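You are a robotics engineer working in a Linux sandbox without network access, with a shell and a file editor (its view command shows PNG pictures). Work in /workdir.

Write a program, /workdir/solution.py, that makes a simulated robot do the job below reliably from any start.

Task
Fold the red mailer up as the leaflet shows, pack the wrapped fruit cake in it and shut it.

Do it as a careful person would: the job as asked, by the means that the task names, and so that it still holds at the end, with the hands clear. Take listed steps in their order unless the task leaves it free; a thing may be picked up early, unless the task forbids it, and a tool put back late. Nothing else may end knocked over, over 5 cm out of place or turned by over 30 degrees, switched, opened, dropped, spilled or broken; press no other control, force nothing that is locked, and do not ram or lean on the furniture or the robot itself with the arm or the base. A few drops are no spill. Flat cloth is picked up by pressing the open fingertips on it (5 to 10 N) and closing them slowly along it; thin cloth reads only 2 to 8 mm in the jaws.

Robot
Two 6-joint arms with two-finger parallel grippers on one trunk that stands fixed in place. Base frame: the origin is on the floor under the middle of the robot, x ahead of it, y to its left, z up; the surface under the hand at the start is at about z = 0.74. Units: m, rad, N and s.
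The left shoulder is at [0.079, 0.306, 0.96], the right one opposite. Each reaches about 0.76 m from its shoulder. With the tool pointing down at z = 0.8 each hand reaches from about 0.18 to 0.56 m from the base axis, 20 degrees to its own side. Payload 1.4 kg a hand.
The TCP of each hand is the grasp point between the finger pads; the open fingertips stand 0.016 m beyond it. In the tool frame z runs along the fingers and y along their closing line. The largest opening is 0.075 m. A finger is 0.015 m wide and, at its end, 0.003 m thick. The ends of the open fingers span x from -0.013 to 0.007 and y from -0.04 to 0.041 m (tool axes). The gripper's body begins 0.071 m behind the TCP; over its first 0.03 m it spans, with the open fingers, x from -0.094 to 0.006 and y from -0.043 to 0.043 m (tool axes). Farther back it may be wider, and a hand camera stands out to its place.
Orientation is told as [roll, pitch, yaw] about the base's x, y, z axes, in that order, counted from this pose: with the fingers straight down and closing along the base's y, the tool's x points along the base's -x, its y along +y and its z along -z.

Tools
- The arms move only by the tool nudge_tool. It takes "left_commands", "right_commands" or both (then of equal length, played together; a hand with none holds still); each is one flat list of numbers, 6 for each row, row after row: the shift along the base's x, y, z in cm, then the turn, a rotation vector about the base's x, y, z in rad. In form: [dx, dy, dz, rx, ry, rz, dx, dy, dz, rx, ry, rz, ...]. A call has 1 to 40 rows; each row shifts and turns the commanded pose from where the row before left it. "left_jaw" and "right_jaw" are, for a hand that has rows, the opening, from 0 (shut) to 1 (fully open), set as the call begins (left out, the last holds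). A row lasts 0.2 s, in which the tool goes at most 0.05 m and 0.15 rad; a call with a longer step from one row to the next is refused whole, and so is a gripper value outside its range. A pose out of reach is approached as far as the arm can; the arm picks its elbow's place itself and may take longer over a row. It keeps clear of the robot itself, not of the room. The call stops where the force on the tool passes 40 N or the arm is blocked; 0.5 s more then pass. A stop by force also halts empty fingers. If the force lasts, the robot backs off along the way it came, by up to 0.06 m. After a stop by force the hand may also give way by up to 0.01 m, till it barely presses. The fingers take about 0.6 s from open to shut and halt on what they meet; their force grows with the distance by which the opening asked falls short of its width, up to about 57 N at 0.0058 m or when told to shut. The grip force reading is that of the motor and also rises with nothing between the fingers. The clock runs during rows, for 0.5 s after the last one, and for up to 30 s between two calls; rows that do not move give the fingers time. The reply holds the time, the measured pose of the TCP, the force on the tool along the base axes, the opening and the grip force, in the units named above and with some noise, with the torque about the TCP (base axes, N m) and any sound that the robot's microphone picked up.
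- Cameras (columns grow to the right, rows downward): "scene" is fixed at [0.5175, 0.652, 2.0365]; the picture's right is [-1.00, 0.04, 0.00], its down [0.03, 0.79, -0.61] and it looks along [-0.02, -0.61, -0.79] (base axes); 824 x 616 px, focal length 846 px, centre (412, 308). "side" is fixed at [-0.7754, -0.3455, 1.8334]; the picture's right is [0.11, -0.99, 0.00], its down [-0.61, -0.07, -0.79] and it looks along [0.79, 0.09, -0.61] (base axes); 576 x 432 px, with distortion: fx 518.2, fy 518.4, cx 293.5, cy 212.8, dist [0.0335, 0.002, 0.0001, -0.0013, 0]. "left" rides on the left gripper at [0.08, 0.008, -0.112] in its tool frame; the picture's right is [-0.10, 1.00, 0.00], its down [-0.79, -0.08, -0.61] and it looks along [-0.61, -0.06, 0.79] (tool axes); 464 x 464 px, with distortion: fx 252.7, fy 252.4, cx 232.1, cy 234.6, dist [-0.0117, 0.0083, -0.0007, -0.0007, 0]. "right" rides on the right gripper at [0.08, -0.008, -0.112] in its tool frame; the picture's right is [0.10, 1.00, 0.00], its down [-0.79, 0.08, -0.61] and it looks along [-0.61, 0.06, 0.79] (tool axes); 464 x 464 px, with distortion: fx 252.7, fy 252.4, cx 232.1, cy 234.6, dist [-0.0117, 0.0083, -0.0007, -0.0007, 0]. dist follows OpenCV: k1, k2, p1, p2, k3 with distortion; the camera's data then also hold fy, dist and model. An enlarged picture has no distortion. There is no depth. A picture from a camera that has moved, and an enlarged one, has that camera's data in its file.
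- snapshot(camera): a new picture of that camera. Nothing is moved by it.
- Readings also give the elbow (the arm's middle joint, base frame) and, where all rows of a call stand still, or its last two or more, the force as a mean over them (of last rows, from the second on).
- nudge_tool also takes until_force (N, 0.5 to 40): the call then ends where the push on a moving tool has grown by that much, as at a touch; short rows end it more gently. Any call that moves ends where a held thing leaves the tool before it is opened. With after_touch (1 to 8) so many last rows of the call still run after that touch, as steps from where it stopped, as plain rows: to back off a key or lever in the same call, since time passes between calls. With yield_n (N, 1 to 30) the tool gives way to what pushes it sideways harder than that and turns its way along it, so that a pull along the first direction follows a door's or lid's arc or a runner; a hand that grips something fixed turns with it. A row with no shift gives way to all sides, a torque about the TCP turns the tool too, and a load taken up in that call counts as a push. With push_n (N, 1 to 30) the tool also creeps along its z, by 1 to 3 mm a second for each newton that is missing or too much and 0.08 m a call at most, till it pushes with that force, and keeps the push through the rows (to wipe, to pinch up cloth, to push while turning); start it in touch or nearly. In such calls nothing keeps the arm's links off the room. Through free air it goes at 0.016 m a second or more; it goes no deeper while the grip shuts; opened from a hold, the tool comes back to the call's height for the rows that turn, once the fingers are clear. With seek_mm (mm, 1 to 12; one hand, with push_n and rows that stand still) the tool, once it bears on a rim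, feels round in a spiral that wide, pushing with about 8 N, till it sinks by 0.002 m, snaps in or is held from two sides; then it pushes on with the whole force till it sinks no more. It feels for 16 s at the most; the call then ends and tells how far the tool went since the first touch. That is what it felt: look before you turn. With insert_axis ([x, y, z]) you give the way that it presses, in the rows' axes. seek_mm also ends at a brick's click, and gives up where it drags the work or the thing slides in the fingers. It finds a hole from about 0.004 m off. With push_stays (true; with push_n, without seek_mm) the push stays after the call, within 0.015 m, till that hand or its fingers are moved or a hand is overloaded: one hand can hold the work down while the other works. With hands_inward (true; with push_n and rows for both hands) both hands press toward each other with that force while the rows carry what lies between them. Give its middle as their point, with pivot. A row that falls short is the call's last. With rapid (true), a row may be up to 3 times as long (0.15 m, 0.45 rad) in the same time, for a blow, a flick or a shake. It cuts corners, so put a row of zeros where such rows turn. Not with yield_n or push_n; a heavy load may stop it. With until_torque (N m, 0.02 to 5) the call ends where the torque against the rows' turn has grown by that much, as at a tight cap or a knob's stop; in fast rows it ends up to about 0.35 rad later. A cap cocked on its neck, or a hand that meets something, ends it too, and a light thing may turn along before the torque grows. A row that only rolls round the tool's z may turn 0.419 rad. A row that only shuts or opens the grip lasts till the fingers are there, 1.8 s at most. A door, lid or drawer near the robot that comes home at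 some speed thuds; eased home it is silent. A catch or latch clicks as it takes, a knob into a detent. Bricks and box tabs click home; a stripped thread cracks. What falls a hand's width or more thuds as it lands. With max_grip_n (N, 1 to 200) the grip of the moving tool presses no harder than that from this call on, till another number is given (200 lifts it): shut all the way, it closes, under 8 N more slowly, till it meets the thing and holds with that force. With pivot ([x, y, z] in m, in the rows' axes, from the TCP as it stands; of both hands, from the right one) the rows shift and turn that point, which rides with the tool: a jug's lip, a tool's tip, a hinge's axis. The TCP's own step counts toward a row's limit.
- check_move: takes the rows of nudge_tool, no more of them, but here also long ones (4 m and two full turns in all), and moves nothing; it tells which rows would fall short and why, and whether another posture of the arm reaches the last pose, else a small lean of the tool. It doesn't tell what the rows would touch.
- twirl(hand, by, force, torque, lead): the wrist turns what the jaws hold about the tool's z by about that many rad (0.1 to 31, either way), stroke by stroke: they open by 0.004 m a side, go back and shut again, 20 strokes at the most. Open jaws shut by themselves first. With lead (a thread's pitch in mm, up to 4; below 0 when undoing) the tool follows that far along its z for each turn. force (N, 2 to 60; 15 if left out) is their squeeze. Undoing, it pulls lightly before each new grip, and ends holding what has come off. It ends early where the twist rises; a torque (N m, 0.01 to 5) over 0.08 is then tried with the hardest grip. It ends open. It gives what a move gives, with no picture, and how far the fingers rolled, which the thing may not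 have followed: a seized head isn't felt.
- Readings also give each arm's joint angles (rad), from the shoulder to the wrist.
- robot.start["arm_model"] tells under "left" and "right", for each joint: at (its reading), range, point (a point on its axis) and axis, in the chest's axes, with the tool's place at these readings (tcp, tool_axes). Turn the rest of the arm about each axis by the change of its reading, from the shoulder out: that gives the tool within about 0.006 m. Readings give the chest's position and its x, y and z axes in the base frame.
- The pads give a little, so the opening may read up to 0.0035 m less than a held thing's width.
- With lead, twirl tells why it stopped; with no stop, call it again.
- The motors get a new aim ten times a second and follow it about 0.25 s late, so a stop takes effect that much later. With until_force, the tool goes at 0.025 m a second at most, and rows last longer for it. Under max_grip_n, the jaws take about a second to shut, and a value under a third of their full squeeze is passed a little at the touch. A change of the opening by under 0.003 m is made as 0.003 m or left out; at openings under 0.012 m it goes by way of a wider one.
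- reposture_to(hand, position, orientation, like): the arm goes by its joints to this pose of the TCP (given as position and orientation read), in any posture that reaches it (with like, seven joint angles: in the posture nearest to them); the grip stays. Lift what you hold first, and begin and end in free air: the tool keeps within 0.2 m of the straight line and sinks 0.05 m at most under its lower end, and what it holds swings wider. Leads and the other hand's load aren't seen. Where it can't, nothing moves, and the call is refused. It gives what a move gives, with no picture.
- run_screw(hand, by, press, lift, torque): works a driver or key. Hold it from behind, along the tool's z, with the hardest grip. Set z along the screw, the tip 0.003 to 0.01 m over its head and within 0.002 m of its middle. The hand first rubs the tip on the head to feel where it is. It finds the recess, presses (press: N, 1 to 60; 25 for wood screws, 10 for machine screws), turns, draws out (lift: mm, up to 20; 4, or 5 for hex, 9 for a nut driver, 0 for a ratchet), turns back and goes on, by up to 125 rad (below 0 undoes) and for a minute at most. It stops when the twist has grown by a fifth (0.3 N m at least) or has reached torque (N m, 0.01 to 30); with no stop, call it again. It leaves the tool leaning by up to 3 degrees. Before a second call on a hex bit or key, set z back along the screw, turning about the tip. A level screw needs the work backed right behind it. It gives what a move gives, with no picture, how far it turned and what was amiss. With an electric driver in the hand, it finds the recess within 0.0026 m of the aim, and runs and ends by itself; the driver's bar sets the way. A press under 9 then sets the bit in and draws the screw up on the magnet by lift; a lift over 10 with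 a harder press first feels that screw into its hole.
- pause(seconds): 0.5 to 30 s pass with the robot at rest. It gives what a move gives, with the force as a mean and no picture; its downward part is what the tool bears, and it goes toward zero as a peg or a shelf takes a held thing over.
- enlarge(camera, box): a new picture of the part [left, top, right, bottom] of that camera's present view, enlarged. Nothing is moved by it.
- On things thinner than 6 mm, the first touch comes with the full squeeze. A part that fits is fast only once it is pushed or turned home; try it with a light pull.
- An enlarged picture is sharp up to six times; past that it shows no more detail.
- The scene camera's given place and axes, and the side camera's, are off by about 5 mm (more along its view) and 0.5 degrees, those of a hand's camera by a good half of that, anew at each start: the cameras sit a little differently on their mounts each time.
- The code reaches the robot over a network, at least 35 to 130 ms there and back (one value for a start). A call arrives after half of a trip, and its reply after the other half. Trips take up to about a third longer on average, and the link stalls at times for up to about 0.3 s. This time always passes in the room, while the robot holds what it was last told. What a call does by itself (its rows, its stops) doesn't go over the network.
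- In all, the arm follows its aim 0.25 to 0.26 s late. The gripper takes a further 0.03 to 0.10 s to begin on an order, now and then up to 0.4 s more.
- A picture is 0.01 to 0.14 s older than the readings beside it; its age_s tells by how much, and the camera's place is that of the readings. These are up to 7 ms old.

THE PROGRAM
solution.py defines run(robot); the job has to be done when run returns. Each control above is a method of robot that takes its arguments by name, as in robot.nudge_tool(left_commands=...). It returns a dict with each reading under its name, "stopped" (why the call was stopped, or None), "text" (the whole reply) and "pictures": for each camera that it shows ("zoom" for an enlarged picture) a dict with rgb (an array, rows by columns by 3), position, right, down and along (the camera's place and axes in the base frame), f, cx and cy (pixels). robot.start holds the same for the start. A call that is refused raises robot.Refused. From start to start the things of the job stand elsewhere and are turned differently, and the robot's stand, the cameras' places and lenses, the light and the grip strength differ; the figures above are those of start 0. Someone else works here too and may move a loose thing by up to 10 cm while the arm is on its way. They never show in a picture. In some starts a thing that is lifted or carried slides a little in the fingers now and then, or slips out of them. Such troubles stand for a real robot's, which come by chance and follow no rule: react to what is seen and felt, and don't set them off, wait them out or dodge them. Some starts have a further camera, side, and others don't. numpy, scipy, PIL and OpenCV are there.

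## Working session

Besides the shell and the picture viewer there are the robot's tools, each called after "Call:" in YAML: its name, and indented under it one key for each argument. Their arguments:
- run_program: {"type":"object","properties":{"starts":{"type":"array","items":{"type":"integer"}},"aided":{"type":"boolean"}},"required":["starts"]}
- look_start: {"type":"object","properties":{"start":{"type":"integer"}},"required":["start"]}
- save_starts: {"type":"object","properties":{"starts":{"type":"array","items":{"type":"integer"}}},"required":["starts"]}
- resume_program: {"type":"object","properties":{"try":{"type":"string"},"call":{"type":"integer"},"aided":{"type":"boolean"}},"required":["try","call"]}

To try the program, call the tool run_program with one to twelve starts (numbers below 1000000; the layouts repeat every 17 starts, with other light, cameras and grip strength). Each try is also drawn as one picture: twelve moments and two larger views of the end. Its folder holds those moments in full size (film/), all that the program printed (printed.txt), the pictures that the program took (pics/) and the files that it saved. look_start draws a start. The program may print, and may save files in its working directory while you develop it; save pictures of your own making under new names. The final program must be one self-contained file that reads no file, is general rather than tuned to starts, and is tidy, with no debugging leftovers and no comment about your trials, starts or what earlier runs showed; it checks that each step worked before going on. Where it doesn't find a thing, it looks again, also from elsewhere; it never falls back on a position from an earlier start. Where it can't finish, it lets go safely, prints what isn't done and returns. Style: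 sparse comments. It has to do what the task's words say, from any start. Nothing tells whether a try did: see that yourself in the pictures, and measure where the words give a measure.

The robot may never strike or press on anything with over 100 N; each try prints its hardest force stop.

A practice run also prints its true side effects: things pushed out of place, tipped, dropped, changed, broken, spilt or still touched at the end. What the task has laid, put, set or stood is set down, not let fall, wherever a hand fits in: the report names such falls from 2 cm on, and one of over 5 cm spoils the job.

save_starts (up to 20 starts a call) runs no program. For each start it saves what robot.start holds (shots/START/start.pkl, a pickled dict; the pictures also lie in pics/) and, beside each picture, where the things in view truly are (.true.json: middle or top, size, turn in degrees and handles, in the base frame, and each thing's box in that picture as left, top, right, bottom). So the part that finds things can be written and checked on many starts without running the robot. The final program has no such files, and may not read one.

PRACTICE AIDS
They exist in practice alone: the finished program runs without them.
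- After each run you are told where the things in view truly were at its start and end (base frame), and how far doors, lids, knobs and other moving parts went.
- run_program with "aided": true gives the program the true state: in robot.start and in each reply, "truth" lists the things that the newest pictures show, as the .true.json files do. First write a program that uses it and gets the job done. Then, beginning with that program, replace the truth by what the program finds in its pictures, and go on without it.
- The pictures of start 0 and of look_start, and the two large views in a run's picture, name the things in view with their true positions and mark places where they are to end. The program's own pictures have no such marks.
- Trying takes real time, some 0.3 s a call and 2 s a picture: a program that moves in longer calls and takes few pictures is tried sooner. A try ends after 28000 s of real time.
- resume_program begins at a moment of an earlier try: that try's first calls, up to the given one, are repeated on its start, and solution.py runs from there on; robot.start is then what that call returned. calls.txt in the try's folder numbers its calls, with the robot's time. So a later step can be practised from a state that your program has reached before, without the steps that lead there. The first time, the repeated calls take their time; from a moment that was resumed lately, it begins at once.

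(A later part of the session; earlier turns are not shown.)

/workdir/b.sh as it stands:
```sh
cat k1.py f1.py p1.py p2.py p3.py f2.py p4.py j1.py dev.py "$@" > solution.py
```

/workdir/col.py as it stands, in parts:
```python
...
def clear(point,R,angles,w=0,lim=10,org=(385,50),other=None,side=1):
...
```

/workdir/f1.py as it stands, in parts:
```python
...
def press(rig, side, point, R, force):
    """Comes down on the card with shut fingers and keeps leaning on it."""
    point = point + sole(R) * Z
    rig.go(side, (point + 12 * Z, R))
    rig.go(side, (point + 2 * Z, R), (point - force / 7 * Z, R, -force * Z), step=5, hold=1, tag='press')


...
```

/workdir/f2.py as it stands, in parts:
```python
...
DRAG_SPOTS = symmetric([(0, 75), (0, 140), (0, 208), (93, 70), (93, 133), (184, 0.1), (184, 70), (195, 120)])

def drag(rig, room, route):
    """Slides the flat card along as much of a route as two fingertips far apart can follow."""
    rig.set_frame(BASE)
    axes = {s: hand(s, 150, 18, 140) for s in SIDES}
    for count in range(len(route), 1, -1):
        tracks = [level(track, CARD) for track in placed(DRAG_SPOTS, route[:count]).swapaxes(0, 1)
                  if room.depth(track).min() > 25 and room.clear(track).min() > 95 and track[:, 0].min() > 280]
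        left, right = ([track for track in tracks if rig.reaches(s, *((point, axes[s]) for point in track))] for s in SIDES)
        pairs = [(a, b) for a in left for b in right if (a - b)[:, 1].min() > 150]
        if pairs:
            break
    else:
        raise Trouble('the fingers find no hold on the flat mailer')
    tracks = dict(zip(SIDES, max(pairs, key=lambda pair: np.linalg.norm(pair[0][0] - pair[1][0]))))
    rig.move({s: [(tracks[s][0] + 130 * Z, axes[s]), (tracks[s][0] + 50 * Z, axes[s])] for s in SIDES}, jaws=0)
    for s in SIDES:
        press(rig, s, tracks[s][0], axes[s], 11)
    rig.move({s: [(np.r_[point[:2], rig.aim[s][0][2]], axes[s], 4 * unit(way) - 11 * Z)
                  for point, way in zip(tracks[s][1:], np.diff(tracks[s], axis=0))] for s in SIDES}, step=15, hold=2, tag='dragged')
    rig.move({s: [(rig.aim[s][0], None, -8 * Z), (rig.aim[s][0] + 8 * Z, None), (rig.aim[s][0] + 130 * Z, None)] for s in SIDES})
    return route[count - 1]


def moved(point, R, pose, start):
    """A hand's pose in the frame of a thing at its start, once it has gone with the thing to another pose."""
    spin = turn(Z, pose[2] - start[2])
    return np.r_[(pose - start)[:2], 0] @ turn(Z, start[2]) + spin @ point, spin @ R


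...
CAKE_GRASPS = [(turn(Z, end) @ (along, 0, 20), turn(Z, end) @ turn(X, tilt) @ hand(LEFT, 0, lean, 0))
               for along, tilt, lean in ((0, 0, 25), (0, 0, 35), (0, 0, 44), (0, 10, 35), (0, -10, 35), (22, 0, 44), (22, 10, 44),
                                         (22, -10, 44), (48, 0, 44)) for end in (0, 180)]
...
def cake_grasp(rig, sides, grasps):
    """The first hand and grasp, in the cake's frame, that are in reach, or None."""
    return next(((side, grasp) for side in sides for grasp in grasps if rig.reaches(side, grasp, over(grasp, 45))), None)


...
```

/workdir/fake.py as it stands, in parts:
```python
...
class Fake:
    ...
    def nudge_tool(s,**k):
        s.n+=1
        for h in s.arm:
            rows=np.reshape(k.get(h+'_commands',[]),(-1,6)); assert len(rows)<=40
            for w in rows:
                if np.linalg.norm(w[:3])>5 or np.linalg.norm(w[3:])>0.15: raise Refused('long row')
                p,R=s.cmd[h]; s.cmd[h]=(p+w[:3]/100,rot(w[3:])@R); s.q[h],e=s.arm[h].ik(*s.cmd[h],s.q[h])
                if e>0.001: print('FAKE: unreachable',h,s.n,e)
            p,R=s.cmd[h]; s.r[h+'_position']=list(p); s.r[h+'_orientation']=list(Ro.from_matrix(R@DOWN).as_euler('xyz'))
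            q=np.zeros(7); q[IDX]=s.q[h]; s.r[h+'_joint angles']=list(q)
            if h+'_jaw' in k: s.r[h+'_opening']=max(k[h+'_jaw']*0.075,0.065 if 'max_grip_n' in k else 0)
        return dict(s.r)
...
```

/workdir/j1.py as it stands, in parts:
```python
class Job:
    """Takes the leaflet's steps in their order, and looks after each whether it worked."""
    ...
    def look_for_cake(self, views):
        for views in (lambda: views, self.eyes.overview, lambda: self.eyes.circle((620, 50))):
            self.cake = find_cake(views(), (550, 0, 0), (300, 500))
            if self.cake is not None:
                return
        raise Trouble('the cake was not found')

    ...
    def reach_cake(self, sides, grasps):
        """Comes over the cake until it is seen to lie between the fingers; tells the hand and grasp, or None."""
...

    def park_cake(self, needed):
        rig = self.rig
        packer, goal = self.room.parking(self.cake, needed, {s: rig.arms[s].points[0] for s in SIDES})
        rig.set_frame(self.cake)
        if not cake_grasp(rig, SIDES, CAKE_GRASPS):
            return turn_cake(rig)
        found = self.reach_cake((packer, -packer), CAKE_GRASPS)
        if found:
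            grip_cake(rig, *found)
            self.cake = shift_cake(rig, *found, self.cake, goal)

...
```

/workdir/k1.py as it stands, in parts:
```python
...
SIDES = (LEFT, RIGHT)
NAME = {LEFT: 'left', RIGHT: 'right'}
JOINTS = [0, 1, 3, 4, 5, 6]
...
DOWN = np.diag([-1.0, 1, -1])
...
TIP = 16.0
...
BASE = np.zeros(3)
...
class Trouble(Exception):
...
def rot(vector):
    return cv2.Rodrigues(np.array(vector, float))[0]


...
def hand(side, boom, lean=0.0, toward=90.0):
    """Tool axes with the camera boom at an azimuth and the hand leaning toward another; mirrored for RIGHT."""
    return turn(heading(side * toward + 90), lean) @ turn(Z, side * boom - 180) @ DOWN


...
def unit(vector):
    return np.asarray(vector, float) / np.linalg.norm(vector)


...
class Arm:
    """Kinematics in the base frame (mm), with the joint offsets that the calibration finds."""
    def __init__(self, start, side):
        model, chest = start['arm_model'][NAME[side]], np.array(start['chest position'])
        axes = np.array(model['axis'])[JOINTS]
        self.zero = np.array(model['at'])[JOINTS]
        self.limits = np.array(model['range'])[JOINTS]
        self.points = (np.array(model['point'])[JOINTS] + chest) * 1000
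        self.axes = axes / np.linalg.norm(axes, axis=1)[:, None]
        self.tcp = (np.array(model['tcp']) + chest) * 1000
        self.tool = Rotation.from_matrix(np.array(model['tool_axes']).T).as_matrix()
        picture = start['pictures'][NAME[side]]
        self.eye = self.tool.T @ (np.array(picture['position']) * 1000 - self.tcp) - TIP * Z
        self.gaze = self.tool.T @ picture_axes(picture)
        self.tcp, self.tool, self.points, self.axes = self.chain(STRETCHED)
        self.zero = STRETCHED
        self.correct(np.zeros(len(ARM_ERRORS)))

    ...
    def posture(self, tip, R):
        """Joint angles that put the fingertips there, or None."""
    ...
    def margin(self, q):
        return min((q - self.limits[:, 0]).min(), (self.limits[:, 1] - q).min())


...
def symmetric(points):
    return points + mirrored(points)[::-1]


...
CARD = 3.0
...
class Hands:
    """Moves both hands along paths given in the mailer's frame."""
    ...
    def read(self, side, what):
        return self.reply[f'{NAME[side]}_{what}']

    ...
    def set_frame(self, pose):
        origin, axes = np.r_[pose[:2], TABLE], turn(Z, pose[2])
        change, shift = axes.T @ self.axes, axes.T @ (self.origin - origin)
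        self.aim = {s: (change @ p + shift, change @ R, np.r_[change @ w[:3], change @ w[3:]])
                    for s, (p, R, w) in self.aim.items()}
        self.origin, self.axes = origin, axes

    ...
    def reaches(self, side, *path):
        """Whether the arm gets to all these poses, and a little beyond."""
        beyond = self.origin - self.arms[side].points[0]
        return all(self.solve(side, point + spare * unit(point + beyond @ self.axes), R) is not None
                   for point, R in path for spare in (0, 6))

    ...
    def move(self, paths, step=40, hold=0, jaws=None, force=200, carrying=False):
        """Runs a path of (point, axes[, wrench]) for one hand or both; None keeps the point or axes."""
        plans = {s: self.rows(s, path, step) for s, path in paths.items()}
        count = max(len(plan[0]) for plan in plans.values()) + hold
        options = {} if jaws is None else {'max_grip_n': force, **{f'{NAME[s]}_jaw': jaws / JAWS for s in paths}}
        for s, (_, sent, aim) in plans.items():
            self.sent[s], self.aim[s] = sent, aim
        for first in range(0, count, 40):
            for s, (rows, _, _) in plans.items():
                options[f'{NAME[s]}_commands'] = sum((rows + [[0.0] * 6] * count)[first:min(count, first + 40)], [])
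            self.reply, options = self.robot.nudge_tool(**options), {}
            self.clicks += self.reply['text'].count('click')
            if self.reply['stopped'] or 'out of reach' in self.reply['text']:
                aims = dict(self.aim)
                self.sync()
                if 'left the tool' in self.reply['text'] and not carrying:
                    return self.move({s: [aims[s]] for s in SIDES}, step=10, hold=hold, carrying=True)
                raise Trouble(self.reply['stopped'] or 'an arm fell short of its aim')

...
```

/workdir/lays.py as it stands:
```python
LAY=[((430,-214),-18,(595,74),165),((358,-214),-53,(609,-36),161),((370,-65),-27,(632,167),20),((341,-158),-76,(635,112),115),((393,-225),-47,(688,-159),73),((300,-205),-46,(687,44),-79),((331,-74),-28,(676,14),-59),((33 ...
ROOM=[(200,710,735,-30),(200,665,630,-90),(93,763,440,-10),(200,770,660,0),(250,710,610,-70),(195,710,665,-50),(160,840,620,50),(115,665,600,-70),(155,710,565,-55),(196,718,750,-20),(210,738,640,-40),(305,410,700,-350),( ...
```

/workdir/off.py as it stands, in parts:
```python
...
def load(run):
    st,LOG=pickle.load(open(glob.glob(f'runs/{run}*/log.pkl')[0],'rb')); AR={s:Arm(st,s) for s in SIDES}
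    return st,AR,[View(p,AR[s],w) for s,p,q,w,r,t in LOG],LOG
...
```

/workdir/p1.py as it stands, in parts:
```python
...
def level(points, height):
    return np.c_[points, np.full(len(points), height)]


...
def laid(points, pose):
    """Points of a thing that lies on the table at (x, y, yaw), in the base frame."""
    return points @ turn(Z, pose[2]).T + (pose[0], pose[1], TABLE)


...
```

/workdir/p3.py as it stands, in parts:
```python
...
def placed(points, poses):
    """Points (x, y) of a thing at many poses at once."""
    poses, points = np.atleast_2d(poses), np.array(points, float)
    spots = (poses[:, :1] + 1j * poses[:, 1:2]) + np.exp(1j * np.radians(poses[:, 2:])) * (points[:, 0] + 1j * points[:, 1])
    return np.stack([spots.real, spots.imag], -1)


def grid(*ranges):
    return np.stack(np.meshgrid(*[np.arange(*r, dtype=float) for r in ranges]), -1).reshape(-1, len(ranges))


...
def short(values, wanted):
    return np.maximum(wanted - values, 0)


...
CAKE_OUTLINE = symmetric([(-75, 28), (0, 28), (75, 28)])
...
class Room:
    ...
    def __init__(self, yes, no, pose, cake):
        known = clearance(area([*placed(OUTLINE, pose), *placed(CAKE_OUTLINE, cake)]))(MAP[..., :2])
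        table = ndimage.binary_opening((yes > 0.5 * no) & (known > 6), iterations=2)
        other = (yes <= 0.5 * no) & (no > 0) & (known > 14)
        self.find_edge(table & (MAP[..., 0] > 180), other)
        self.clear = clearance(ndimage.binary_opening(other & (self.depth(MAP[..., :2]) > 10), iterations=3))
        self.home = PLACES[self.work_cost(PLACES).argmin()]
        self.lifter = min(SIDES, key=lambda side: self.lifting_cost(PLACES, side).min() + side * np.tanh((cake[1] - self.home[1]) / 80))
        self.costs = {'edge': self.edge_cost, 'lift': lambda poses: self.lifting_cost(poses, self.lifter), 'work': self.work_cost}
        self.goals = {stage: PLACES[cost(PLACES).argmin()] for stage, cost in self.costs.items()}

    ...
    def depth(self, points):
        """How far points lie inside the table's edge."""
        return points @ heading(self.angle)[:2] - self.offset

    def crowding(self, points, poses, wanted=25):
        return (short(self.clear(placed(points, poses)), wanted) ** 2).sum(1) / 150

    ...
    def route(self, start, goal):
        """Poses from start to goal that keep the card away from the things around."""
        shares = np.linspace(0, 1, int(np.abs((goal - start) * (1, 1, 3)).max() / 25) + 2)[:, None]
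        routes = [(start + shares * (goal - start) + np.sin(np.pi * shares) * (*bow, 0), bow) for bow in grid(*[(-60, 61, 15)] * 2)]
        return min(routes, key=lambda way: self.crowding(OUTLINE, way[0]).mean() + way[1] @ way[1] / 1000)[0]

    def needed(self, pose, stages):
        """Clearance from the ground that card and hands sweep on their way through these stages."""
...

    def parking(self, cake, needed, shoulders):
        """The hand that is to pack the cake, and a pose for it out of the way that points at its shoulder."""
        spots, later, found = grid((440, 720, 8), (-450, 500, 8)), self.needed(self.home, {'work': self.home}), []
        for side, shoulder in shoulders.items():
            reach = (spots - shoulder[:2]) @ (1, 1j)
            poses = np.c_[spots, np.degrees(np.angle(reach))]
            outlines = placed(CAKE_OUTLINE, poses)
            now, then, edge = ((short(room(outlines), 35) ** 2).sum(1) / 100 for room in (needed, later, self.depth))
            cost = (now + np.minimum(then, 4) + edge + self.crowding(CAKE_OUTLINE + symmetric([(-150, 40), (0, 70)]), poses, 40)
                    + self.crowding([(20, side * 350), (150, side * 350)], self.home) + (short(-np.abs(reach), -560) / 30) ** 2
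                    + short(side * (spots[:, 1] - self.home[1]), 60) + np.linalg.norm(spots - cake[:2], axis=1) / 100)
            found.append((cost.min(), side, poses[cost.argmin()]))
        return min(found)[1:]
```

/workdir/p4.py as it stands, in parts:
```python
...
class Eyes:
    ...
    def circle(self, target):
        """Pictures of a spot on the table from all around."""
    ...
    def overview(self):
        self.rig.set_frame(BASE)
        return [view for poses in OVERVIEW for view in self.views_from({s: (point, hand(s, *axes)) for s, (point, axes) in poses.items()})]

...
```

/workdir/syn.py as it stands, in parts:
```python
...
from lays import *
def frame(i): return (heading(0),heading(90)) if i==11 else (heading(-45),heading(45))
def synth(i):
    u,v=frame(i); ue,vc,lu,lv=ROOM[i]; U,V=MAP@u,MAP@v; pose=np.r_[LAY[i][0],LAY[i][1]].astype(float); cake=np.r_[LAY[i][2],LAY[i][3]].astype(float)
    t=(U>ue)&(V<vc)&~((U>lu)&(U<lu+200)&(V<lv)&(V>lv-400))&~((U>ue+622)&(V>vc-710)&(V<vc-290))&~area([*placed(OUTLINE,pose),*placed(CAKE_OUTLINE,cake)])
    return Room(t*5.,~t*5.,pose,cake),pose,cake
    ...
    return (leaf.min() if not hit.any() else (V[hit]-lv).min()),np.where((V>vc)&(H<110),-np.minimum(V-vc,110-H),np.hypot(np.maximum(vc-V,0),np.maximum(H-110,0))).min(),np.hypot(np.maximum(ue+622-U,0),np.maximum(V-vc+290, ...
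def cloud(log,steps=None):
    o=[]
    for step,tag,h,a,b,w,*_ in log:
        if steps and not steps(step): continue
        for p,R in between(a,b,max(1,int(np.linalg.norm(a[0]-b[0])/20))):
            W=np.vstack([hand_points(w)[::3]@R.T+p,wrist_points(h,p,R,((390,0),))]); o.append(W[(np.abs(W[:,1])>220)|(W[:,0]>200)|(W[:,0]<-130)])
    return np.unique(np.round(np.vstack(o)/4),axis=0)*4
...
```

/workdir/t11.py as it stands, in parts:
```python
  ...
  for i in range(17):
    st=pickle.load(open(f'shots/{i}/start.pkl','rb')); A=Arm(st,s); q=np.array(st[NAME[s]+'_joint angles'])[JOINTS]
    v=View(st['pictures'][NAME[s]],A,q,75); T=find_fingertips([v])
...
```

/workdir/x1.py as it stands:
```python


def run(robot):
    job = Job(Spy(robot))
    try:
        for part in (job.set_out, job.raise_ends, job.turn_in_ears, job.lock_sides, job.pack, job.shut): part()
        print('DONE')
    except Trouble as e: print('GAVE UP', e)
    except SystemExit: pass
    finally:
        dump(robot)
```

```bash
cd /workdir && python3 - <<'EOF'
s=open('j1.py').read()
old="""        for views in (lambda: views, self.eyes.overview, lambda: self.eyes.circle((620, 50))):
            self.cake = find_cake(views(), (550, 0, 0), (300, 500))
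"""
new="""        for pictures in (lambda: views, self.eyes.overview, lambda: self.eyes.circle((620, 50))):
            self.cake = find_cake(pictures(), (550, 0, 0), (300, 500))
"""
assert old in s
open('j1.py','w').write(s.replace(old,new))
EOF
sh b.sh x1.py
cat > dry.py <<'EOF'
"""dry run of the whole job with ideal arms and make-believe perception: python3 dry.py LAYOUT"""
import sys,pickle,io,contextlib
for f in 'k1 f1 p1 p2 p3 f2 p4 j1'.split(): exec(open(f+'.py').read())
from lays import *
src=open('syn.py').read(); exec(src[src.index('def frame'):src.index('def cloud')])
np.set_printoptions(precision=0,suppress=True,linewidth=200)
class Fake:
    def __init__(s,i):
        s.start=pickle.load(open(f'shots/{i}/start.pkl','rb')); s.arm={k:Arm(s.start,k) for k in SIDES}; s.n=0; s.t=0; s.width=3
        s.r={k:v for k,v in s.start.items() if k not in('pictures','arm_model')}; s.r.update(text='',stopped=None); s.pts=[]
    def nudge_tool(s,**k):
        s.n+=1
        for h in SIDES:
            n=NAME[h]; rows=np.reshape(k.get(n+'_commands',[]),(-1,6)); assert len(rows)<=40
            p=np.array(s.r[n+'_position'])*1000; R=Rotation.from_euler('xyz',s.r[n+'_orientation']).as_matrix()@DOWN; q=None
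            for w in rows:
                assert np.linalg.norm(w[:3])<=5 and np.linalg.norm(w[3:])<=.15
                p,R=p+w[:3]*10,rot(w[3:])@R; q=s.arm[h].posture(p+TIP*R[:,2],R)
                if q is None or s.arm[h].margin(q)<0: print('  BEYOND',n,s.n,p,None if q is None else '%.1f'%np.degrees(s.arm[h].margin(q)))
            s.r[n+'_position']=p/1000; s.r[n+'_orientation']=Rotation.from_matrix(R@DOWN).as_euler('xyz')
            if q is not None: j=np.zeros(7); j[JOINTS]=q; s.r[n+'_joint angles']=j
            if n+'_jaw' in k: s.r[n+'_opening']=max(k[n+'_jaw']*.075,.055 if k['max_grip_n']==5 else .003)
        s.t+=.5+.2*max(len(k.get(NAME[h]+'_commands',[])) for h in SIDES)/6; return dict(s.r)
    def pause(s,seconds): s.t+=seconds; return dict(s.r)
_move=Hands.move
Hands.move=lambda s,paths,tag=None,**k:_move(s,paths,**k)
def dry(i):
    global find_cake,find_mailer,table_votes,Room
    room,pose,cake=synth(i); R=Fake(i); job=Job(R); E=job.eyes
    E.view=lambda side:None
    def survey(): E.overview(); E.poses=[pose]; E.circle(laid(50*X,pose))
    E.survey=survey; E.sight=lambda v:len(v); job.map_room=lambda:setattr(job,'room',room)
    find_cake=lambda v,c,r:(cake if job.cake is None else job.cake).copy()
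    find_mailer=lambda v,p,a,o:(0,p,{**a,**o})
    t=job.try_to
    def try_to(action,*a,**k):
        t(action,*a,**k); n=action.__name__
        if n=='park_cake': print(' cake',job.cake,end='')
        if n=='slide': print(' box',job.pose,end='')
    job.try_to=try_to
    _turn=turn_cake
    def turned(rig):
        _turn(rig); print(' turned',end=''); job.cake=job.cake+(0,0,-40)
    globals()['turn_cake']=turned
    print(i,end=':')
    try:
        for part in (job.set_out, job.raise_ends, job.turn_in_ears, job.lock_sides, job.pack, job.shut): part()
        print(' DONE calls',R.n,'t %.0f'%R.t)
    except Trouble as e: print(' GAVE UP',e)
    globals()['turn_cake']=_turn
for i in sys.argv[1:]: dry(int(i))
EOF
(python3 dry.py 0 1 2 3 4 5 6 7 8 > /tmp/d1.txt 2>&1 &  python3 dry.py 9 10 11 12 13 14 15 16 > /tmp/d2.txt 2>&1; wait); cat /tmp/d1.txt /tmp/d2.txt | cut -c1-330 | head -70
```

```text
0: cake [635. 146. 168.] box [371. -69. -28.] box [392. -57.   0.] cake [634.  46. 177.] DONE calls 264 t 683
1: cake [656. 134. 164.]Trying again: the fingers find no hold on the flat mailer
 box [ 358. -214.  -53.]Trying again: the fingers find no hold on the flat mailer
 box [ 358. -214.  -53.]Trying again: the fingers find no hold on the flat mailer
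 box [ 358. -214.  -53.]Trying again: the fingers find no hold on the flat mailer
 box [ 358. -214.  -53.]Trying again: the fingers find no hold on the flat mailer
 box [ 358. -214.  -53.]Trying again: the fingers find no hold on the flat mailer
 box [ 358. -214.  -53.]Trying again: the fingers find no hold on the flat mailer
 box [ 358. -214.  -53.]Trying again: the fingers find no hold on the flat mailer
 box [ 358. -214.  -53.]Trying again: the fingers find no hold on the flat mailer
 box [ 358. -214.  -53.]Trying again: the fingers find no hold on the flat mailer
 box [ 358. -214.  -53.]Trying again: the fingers find no hold on the flat mailer
 box [ 358. -214.  -53.] GAVE UP the mailer and the cake could not be put in place
2: cake [648. 246.  -5.] box [374.  84. -26.] box [392.  42.   0.] DONE calls 255 t 668
3: cake [664. 222. 173.] box [371. -69. -28.] box [392. -57.   0.] DONE calls 255 t 666
4: turned cake [ 688. -159.   33.] cake [646.  -7.   2.] cake [616. 102. -20.]Trying again: the fingers find no hold on the flat mailer
 box [ 393. -225.  -47.]Trying again: the fingers find no hold on the flat mailer
 box [ 393. -225.  -47.]Trying again: the fingers find no hold on the flat mailer
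 box [ 393. -225.  -47.]Trying again: the fingers find no hold on the flat mailer
 box [ 393. -225.  -47.]Trying again: the fingers find no hold on the flat mailer
 box [ 393. -225.  -47.]Trying again: the fingers find no hold on the flat mailer
 box [ 393. -225.  -47.]Trying again: the fingers find no hold on the flat mailer
 box [ 393. -225.  -47.]Trying again: the fingers find no hold on the flat mailer
 box [ 393. -225.  -47.]Trying again: the fingers find no hold on the flat mailer
 box [ 393. -225.  -47.] GAVE UP the mailer and the cake could not be put in place
5: turned cake [ 687.   44. -119.] turned cake [ 687.   44. -159.] cake [ 685.   57. -162.] cake [ 664.  198. -190.] box [377. -57. -26.] box [392. -51.   0.] DONE calls 272 t 705
6: cake [653. -76. -46.] cake [ 642. -121.  -39.] cake [ 584. -346.   -5.] box [374. -12. -26.] box [392.  -3.   0.] DONE calls 273 t 699
7: cake [627. 128. 168.] cake [630. 130. 168.] cake [656. 150. 166.] box [371.  51. -28.] box [389. -27.   0.] DONE calls 273 t 702
8: cake [656. 198. -10.] box [371.  -6. -28.] box [392.   0.   0.] DONE calls 255 t 664
9: cake [636. 162. -32.] box [377. -60. -26.] box [392. -54.   0.] cake [664. 206.  -9.] DONE calls 264 t 680
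10: box [377. -81. -26.] box [395. -69.   0.] DONE calls 246 t 647
11: cake [653. 270. 174.] box [404.   0.   0.] DONE calls 247 t 653
12: turned cake [ 694.    6. -136.] cake [ 616. -282. -178.] box [371.  42. -28.] box [392.  48.   0.] box [404.  72.  -2.] DONE calls 266 t 685
13: cake [632. 366.   7.] box [384.  63. -36.] box [371.  87. -28.] box [392.  15.   0.] DONE calls 263 t 682
14: box [371.   6. -28.] box [392.  18.   0.] box [425.  66.  -6.] DONE calls 263 t 676
15: cake [651. 296. 176.] box [371.  87. -28.] box [392.  27.   0.] DONE calls 255 t 667
16: cake [636. 172. -22.] cake [643. 180. -18.] box [374.  72. -26.] box [392.   0.   0.] DONE calls 264 t 683
```

```bash
cd /workdir && python3 - <<'EOF'
s=open('f2.py').read()
a=s.index("def drag("); b=s.index("def moved(")
s=s[:a]+'''def drag_hold(rig, side, track):
    """Tool axes with which a fingertip can follow a track, or None."""
    ways = (hand(side, 150, lean, 135) for lean in (18, 32))
    return next((R for R in ways if rig.reaches(side, *((point, R) for point in track))), None)


def drag(rig, room, route):
    """Slides the flat card along as much of a route as two fingertips far apart can follow."""
    rig.set_frame(BASE)
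    for count in range(len(route), 1, -1):
        tracks = [level(track, CARD) for track in placed(DRAG_SPOTS, route[:count]).swapaxes(0, 1)
                  if room.depth(track).min() > 25 and room.clear(track).min() > 95 and track[:, 0].min() > 285]
        left, right = ([(track, R) for track in tracks if (R := drag_hold(rig, s, track)) is not None] for s in SIDES)
        pairs = [(a, b) for a in left for b in right if (a[0] - b[0])[:, 1].min() > 140]
        if pairs:
            break
    else:
        raise Trouble('the fingers find no hold on the flat mailer')
    holds = dict(zip(SIDES, max(pairs, key=lambda pair: np.linalg.norm(pair[0][0][0] - pair[1][0][0]))))
    rig.move({s: [(track[0] + 170 * Z, R), (track[0] + 50 * Z, R)] for s, (track, R) in holds.items()}, jaws=0)
    for s, (track, R) in holds.items():
        press(rig, s, track[0], R, 11)
    rig.move({s: [(np.r_[point[:2], rig.aim[s][0][2]], R, 4 * unit(way) - 11 * Z) for point, way in zip(track[1:], np.diff(track, axis=0))]
              for s, (track, R) in holds.items()}, step=15, hold=2, tag='dragged')
    rig.move({s: [(None, None, -8 * Z), (rig.aim[s][0] + 8 * Z, None), (rig.aim[s][0] + 170 * Z, None)] for s in SIDES})
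    return route[count - 1]


'''+s[b:]
s=s.replace("((0, 0, 25), (0, 0, 35), (0, 0, 44), (0, 10, 35), (0, -10, 35),","((0, 0, 26), (0, 0, 36), (0, 0, 44), (0, 10, 36), (0, -10, 36),")
open('f2.py','w').write(s)
s=open('j1.py').read()
s=s.replace("self.reach_cake((packer, -packer), CAKE_GRASPS)","self.reach_cake((packer, -packer), CAKE_GRASPS[2:])").replace("cake_grasp(rig, SIDES, CAKE_GRASPS)","cake_grasp(rig, SIDES, CAKE_GRASPS[2:])")
open('j1.py','w').write(s)
s=open('p3.py').read()
s=s.replace("(short(-np.abs(reach), -560) / 30) ** 2","(short(-np.abs(reach), -585) / 20) ** 2")
s=s.replace("""                    + short(side * (spots[:, 1] - self.home[1]), 60) + np""","""                    + (short(boom, 0) / 10) ** 2 + short(side * (spots[:, 1] - self.home[1]), 60) + np""")
s=s.replace("""            cost = (now +""","""            boom = ((placed([(-165, 0)], poses)[:, 0] - self.home[:2]) * (1, side) - (115, 190)).max(1)
            cost = (now +""")
open('p3.py','w').write(s)
s=open('dry.py').read()
s=s.replace("job.cake=job.cake+(0,0,-40)","job.cake=job.cake+(0,0,-40 if job.cake[1]<10 else 40)").replace("if n=='park_cake':","if n in('park_cake','pack_cake') and not job.packed:")
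open('dry.py','w').write(s)
EOF
(python3 dry.py 0 1 2 3 4 5 6 7 8 > /tmp/d1.txt 2>&1 &  python3 dry.py 9 10 11 12 13 14 15 16 > /tmp/d2.txt 2>&1; wait); cat /tmp/d1.txt /tmp/d2.txt | uniq | sed 's/\. / /g; s/\.\]/]/g; s/  */ /g' | cut -c1-330 | head -40; sh b.sh x1.py
```

```text
0: cake [664 198 170] box [371 -69 -28] box [392 -57 0] DONE calls 255 t 665
1: cake [656 134 164] box [371 -69 -28] box [392 -57 0] DONE calls 255 t 666
2: cake [656 254 -4] box [374 84 -26] box [392 42 0] DONE calls 255 t 668
3: cake [664 222 173] box [371 -69 -28] box [392 -57 0] DONE calls 255 t 666
4: turned cake [ 688 -159 33] cake [646 -7 2] cake [616 102 -20] box [ 371 -141 -28] box [ 398 -117 -2] cake [627 37 -16] cake [ 680 -290 1] box [ 416 -102 0] DONE calls 294 t 743
5: turned cake [687 44 -39] cake [664 198 -10] box [377 -57 -26] box [392 -51 0] DONE calls 259 t 677
6: cake [664 254 -4] box [374 -12 -26] box [392 -3 0] DONE calls 255 t 666
7: cake [656 150 166] box [371 51 -28] box [389 -27 0] DONE calls 255 t 668
8: cake [656 198 -10] box [371 -6 -28] box [392 0 0] DONE calls 255 t 665
9: cake [664 206 -9] box [377 -60 -26] box [392 -54 0] DONE calls 255 t 665
10: box [377 -81 -26] box [395 -69 0] DONE calls 246 t 647
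11: cake [656 198 170] box [404 0 0] DONE calls 247 t 653
12: turned cake [ 694 6 -136] cake [ 616 -282 -178] box [371 42 -28] box [392 48 0] box [404 72 -2] DONE calls 266 t 685
13: cake [656 310 1] box [371 87 -28] box [392 15 0] DONE calls 255 t 668
14: box [371 6 -28] box [392 18 0] box [425 66 -6] cake [723 84 -17] cake [717 55 -15] cake [707 -0 -12] cake [703 -23 -26] cake [699 -44 -24] GAVE UP the cake could not be packed
15: cake [656 302 180] box [371 87 -28] box [392 27 0] DONE calls 255 t 667
16: cake [656 198 -10] box [374 72 -26] box [392 0 0] DONE calls 255 t 669
```

```bash
cd /workdir && python3 - <<'EOF'
s=open('p3.py').read()
a=s.index("    def parking(")
s=s[:a]+'''    def parking(self, cake, needed, shoulders):
        """The hand that is to pack the cake, and a pose for it out of the way that points at its shoulder."""
        spots, later, found = grid((440, 720, 8), (-450, 500, 8)), self.needed(self.home, {'work': self.home}), []
        for side, shoulder in shoulders.items():
            reach = (spots - shoulder[:2]) @ (1, 1j)
            poses = np.c_[spots, np.degrees(np.angle(reach))]
            now, then, edge = ((short(room(placed(CAKE_OUTLINE, poses)), 32) ** 2).sum(1) / 100 for room in (needed, later, self.depth))
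            behind_lid = ((placed([(-165, 0)], poses)[:, 0] - self.home[:2]) * (1, side) - (115, 190)).max(1)
            misses = short(-np.abs(reach), -600) / 22, short(behind_lid, 0) / 12, short(side * (spots[:, 1] - self.home[1]), 60)
            cost = (now + np.minimum(then, 7) + edge + np.square(misses).sum(0) + np.linalg.norm(spots - cake[:2], axis=1) / 100
                    + self.crowding(CAKE_OUTLINE + symmetric([(-150, 40), (0, 70)]), poses, 40)
                    + self.crowding([(20, side * 350), (150, side * 350)], self.home) + short(side * cake[1], -40) / 15)
            found.append((cost.min(), side, poses[cost.argmin()]))
        return min(found)[1:]
'''
s=s.replace("behind_lid = ((placed","boom = ((placed").replace("short(behind_lid, 0)","short(boom, 0)")
open('p3.py','w').write(s)
EOF
(python3 dry.py 2 4 7 12 > /tmp/d1.txt 2>&1 &  python3 dry.py 13 14 16 1 > /tmp/d2.txt 2>&1; wait); cat /tmp/d1.txt /tmp/d2.txt | uniq | sed 's/\. / /g; s/\.\]/]/g; s/  */ /g' | cut -c1-330 | head -40; sh b.sh x1.py
```

```text
2: cake [656 246 -5] box [374 84 -26] box [392 42 0] DONE calls 255 t 668
4: turned cake [ 688 -159 33] cake [685 -48 18] cake [685 -48 18] cake [685 -48 18] cake [685 -48 18] cake [685 -48 18] cake [685 -48 18] cake [685 -48 18] cake [685 -48 18] cake [685 -48 18] cake [685 -48 18] cake [685 -48 18] GAVE UP the mailer and the cake could not be put in place
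7: cake [656 150 166] box [371 51 -28] box [389 -27 0] DONE calls 255 t 668
12: turned cake [ 694 6 -136] cake [ 616 -282 -178] box [371 42 -28] box [392 48 0] box [404 72 -2] DONE calls 266 t 685
13: cake [664 278 -2] box [371 87 -28] box [392 15 0] DONE calls 255 t 668
14: box [371 6 -28] box [392 18 0] box [425 66 -6] cake [696 190 -10] cake [696 190 -10] cake [696 190 -10] cake [696 190 -10] cake [696 190 -10] GAVE UP the cake could not be packed
16: cake [656 198 -10] box [374 72 -26] box [392 0 0] DONE calls 255 t 669
1: cake [656 134 164] box [371 -69 -28] box [392 -57 0] DONE calls 255 t 666
```

Call:
run_program:
  starts: [2]
  aided: true

```text
start 2: the program ran to its end; ended at 778 s after 382 calls; force stops 0; side effects: cake box right inner is still touched; picture: runs/068_start2/film.png
truly, at the start (base frame, m): red mailer middle [0.37, -0.065, 0.741], turned -117.0 degrees; wrapped fruit cake middle [0.632, 0.167, 0.759], turned 20.0 degrees; red mailer inside top [0.374, -0.066, 0.743], turned -117.0 degrees; red mailer left front ear middle [0.35, 0.095, 0.741], turned to -0.0 degrees (shut 90.0, open 0.0); red mailer right outer wall middle [0.306, -0.189, 0.741], turned to 0.0 degrees (shut 90.0, open 0.0); red mailer right front ear middle [0.228, -0.14, 0.741], turned to -0.0 degrees (shut 90.0, open 0.0); red mailer right wall top middle [0.29, -0.22, 0.741], turned to 0.0 degrees (shut 90.0, open 0.0); red mailer front wall middle [0.288, -0.022, 0.741], turned to 0.0 degrees (shut 90.0, open 0.0); red mailer right inner wall middle [0.275, -0.25, 0.741], turned to 0.0 degrees (shut 90.0, open 0.0); red mailer right back ear middle [0.391, -0.224, 0.741], turned to 0.0 degrees (shut 90.0, open 0.0); red mailer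 left outer wall middle [0.435, 0.06, 0.741], turned to 0.0 degrees (shut 90.0, open 0.0); red mailer left wall top middle [0.451, 0.091, 0.741], turned to 0.0 degrees (shut 90.0, open 0.0); red mailer back wall middle [0.453, -0.107, 0.741], turned to -0.0 degrees (shut 90.0, open 0.0); red mailer left inner wall middle [0.466, 0.121, 0.741], turned to 0.0 degrees (shut 90.0, open 0.0); red mailer right lid wing middle [0.48, -0.256, 0.741], turned to 0.0 degrees (shut 90.0, open 0.0); red mailer lid middle [0.534, -0.149, 0.741], turned to -0.0 degrees (shut 90.0, open 0.0)
truly, at the end (base frame, m): red mailer middle [0.329, 0.283, 0.835], turned -151.0 degrees; wrapped fruit cake middle [0.65, 0.112, 0.759], turned 10.0 degrees; red mailer inside top [0.329, 0.28, 0.832], turned -151.0 degrees; red mailer front wall middle [0.355, 0.288, 0.903], turned to 82.4 degrees (shut 90.0, open 0.0); red mailer left front ear middle [0.442, 0.324, 0.84], turned to 80.9 degrees (shut 90.0, open 0.0); red mailer right front ear middle [0.261, 0.223, 0.922], turned to 71.5 degrees (shut 90.0, open 0.0); red mailer left inner wall middle [0.466, 0.284, 0.812], turned to 71.8 degrees (shut 90.0, open 0.0); red mailer left outer wall middle [0.447, 0.322, 0.796], turned to 51.1 degrees (shut 90.0, open 0.0); red mailer left wall top middle [0.479, 0.31, 0.797], turned to 31.7 degrees (shut 90.0, open 0.0); red mailer right outer wall middle [0.215, 0.219, 0.886], turned to 0.5 degrees (shut 90.0, open 0.0); red mailer left back ear middle [0.432, 0.287, 0.77], turned to 79.8 degrees (shut 90.0, open 0.0); red mailer back wall middle [0.336, 0.228, 0.785], turned to 78.3 degrees (shut 90.0, open 0.0); red mailer right back ear middle [0.247, 0.184, 0.85], turned to 65.7 degrees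 (shut 90.0, open 0.0); red mailer lid middle [0.384, 0.151, 0.796], turned to 0.6 degrees (shut 90.0, open 0.0); red mailer right wall top middle [0.187, 0.203, 0.899], turned to 1.0 degrees (shut 90.0, open 0.0); red mailer tuck flap middle [0.431, 0.078, 0.807], turned to 1.3 degrees (shut 90.0, open 0.0)
truly, parts that move: red mailer left front ear turns from 90 (shut) to 0 (open) degrees: -0 at the start, -10.6 to 135.8 on the way, 80.9 at the end; red mailer right outer wall turns from 90 (shut) to 0 (open) degrees: 0 at the start, -8.5 to 7.9 on the way, 0.5 at the end; red mailer right front ear turns from 90 (shut) to 0 (open) degrees: -0 at the start, -10.6 to 148.9 on the way, 71.5 at the end; red mailer right wall top turns from 90 (shut) to 0 (open) degrees: 0 at the start, -0.4 to 4.4 on the way, 1 at the end; red mailer front wall turns from 90 (shut) to 0 (open) degrees: 0 at the start, 0 to 140 on the way, 82.4 at the end; red mailer right inner wall turns from 90 (shut) to 0 (open) degrees: 0 at the start, 0 to 3.9 on the way, 1.2 at the end; red mailer right back ear turns from 90 (shut) to 0 (open) degrees: 0 at the start, -27.8 to 139 on the way, 65.7 at the end; red mailer left outer wall turns from 90 (shut) to 0 (open) degrees: 0 at the start, -0.6 to 90.4 on the way, 51.1 at the end
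he left hand cannot reach [-69.  40. 136.] l[54 81 276] e[0 0 1] F[0 0 0] w75.0
Trying again: the left hand cannot reach [-69.  40. 136.]
look #354 bad 0.293 [326 280 -72] err [-2.8 3.7 -10.4]
   (true pose used)
   cake ('[646 101 8]', (2, 338, 419), '[-1.4 -0.3 -0.8]')
> slide #354 t750
   TROUBLE None the left hand cannot reach [-69.  40. 136.] l[53 82 274] e[0 1 -1] F[0 0 0] w75.0
Trying again: the left hand cannot reach [-69.  40. 136.]
look #358 bad 0.309 [326 279 -72] err [-2.5 2.3 -10.4]
   (true pose used)
   cake ('[646 99 9]', (2, 325, 411), '[-1.6 -1.6 -0.6]')
> slide #358 t754
   TROUBLE None the left hand cannot reach [-69.  40. 136.] l[53 81 274] e[0 1 -1] F[0 -1 0] w75.0
Trying again: the left hand cannot reach [-69.  40. 136.]
look #362 bad 0.303 [326 279 -73] err [-2.8 2.8 -10.7]
   (true pose used)
   cake ('[645 99 8]', (2, 298, 406), '[-2.5 -1.6 -0.8]')
> slide #362 t758
   TROUBLE None the left hand cannot reach [-69.  40. 136.] l[54 81 276] e[1 1 1] F[0 0 0] w75.0
Trying again: the left hand cannot reach [-69.  40. 136.]
look #366 bad 0.301 [326 278 -72] err [-2.8 1.6 -9.9]
   (true pose used)
   cake ('[646 99 8]', (2, 287, 394), '[-2.1 -1.6 -0.7]')
> slide #366 t762
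   TROUBLE None the left hand cannot reach [-69.  40. 136.] l[53 81 274] e[0 0 -1] F[0 1 0] w75.0
Trying again: the left hand cannot reach [-69.  40. 136.]
look #370 bad 0.301 [325 278 -72] err [-3.8 1.7 -10.5] li=6(1)
   (true pose used)
   cake ('[647 99 8]', (2, 362, 417), '[-1.3 -2.4 -1.1]')
> slide #370 t766
   TROUBLE None the left hand cannot reach [-69.  40. 136.] l[53 80 275] e[0 0 0] F[0 1 1] w75.0 box[0 0 0]/73
Trying again: the left hand cannot reach [-69.  40. 136.]
look #374 bad 0.307 [326 277 -72] err [-3.7 0.7 -10.1]
   (true pose used)
   cake ('[647 99 8]', (2, 368, 420), '[-1.3 -2.4 -1.0]')
> slide #374 t770
   TROUBLE None the left hand cannot reach [-69.  40. 136.] l[53 79 275] e[0 -1 0] F[1 1 0] w75.0
Trying again: the left hand cannot reach [-69.  40. 136.]
look #378 bad 0.309 [326 279 -72] err [-3.8 2.1 -10.6]
   (true pose used)
   cake ('[647 99 8]', (2, 345, 411), '[-1.3 -1.9 -1.1]')
> slide #378 t774
   TROUBLE None the left hand cannot reach [-69.  40. 136.] l[53 80 275] e[0 0 0] F[0 -1 -1] w75.0
Trying again: the left hand cannot reach [-69.  40. 136.]
look #382 bad 0.294 [326 279 -72] err [-3.8 2.7 -10.0]
   (true pose used)
   cake ('[647 99 9]', (2, 365, 404), '[-0.9 -1.7 -0.2]')
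GAVE UP the mailer and the cake could not be put in place
```

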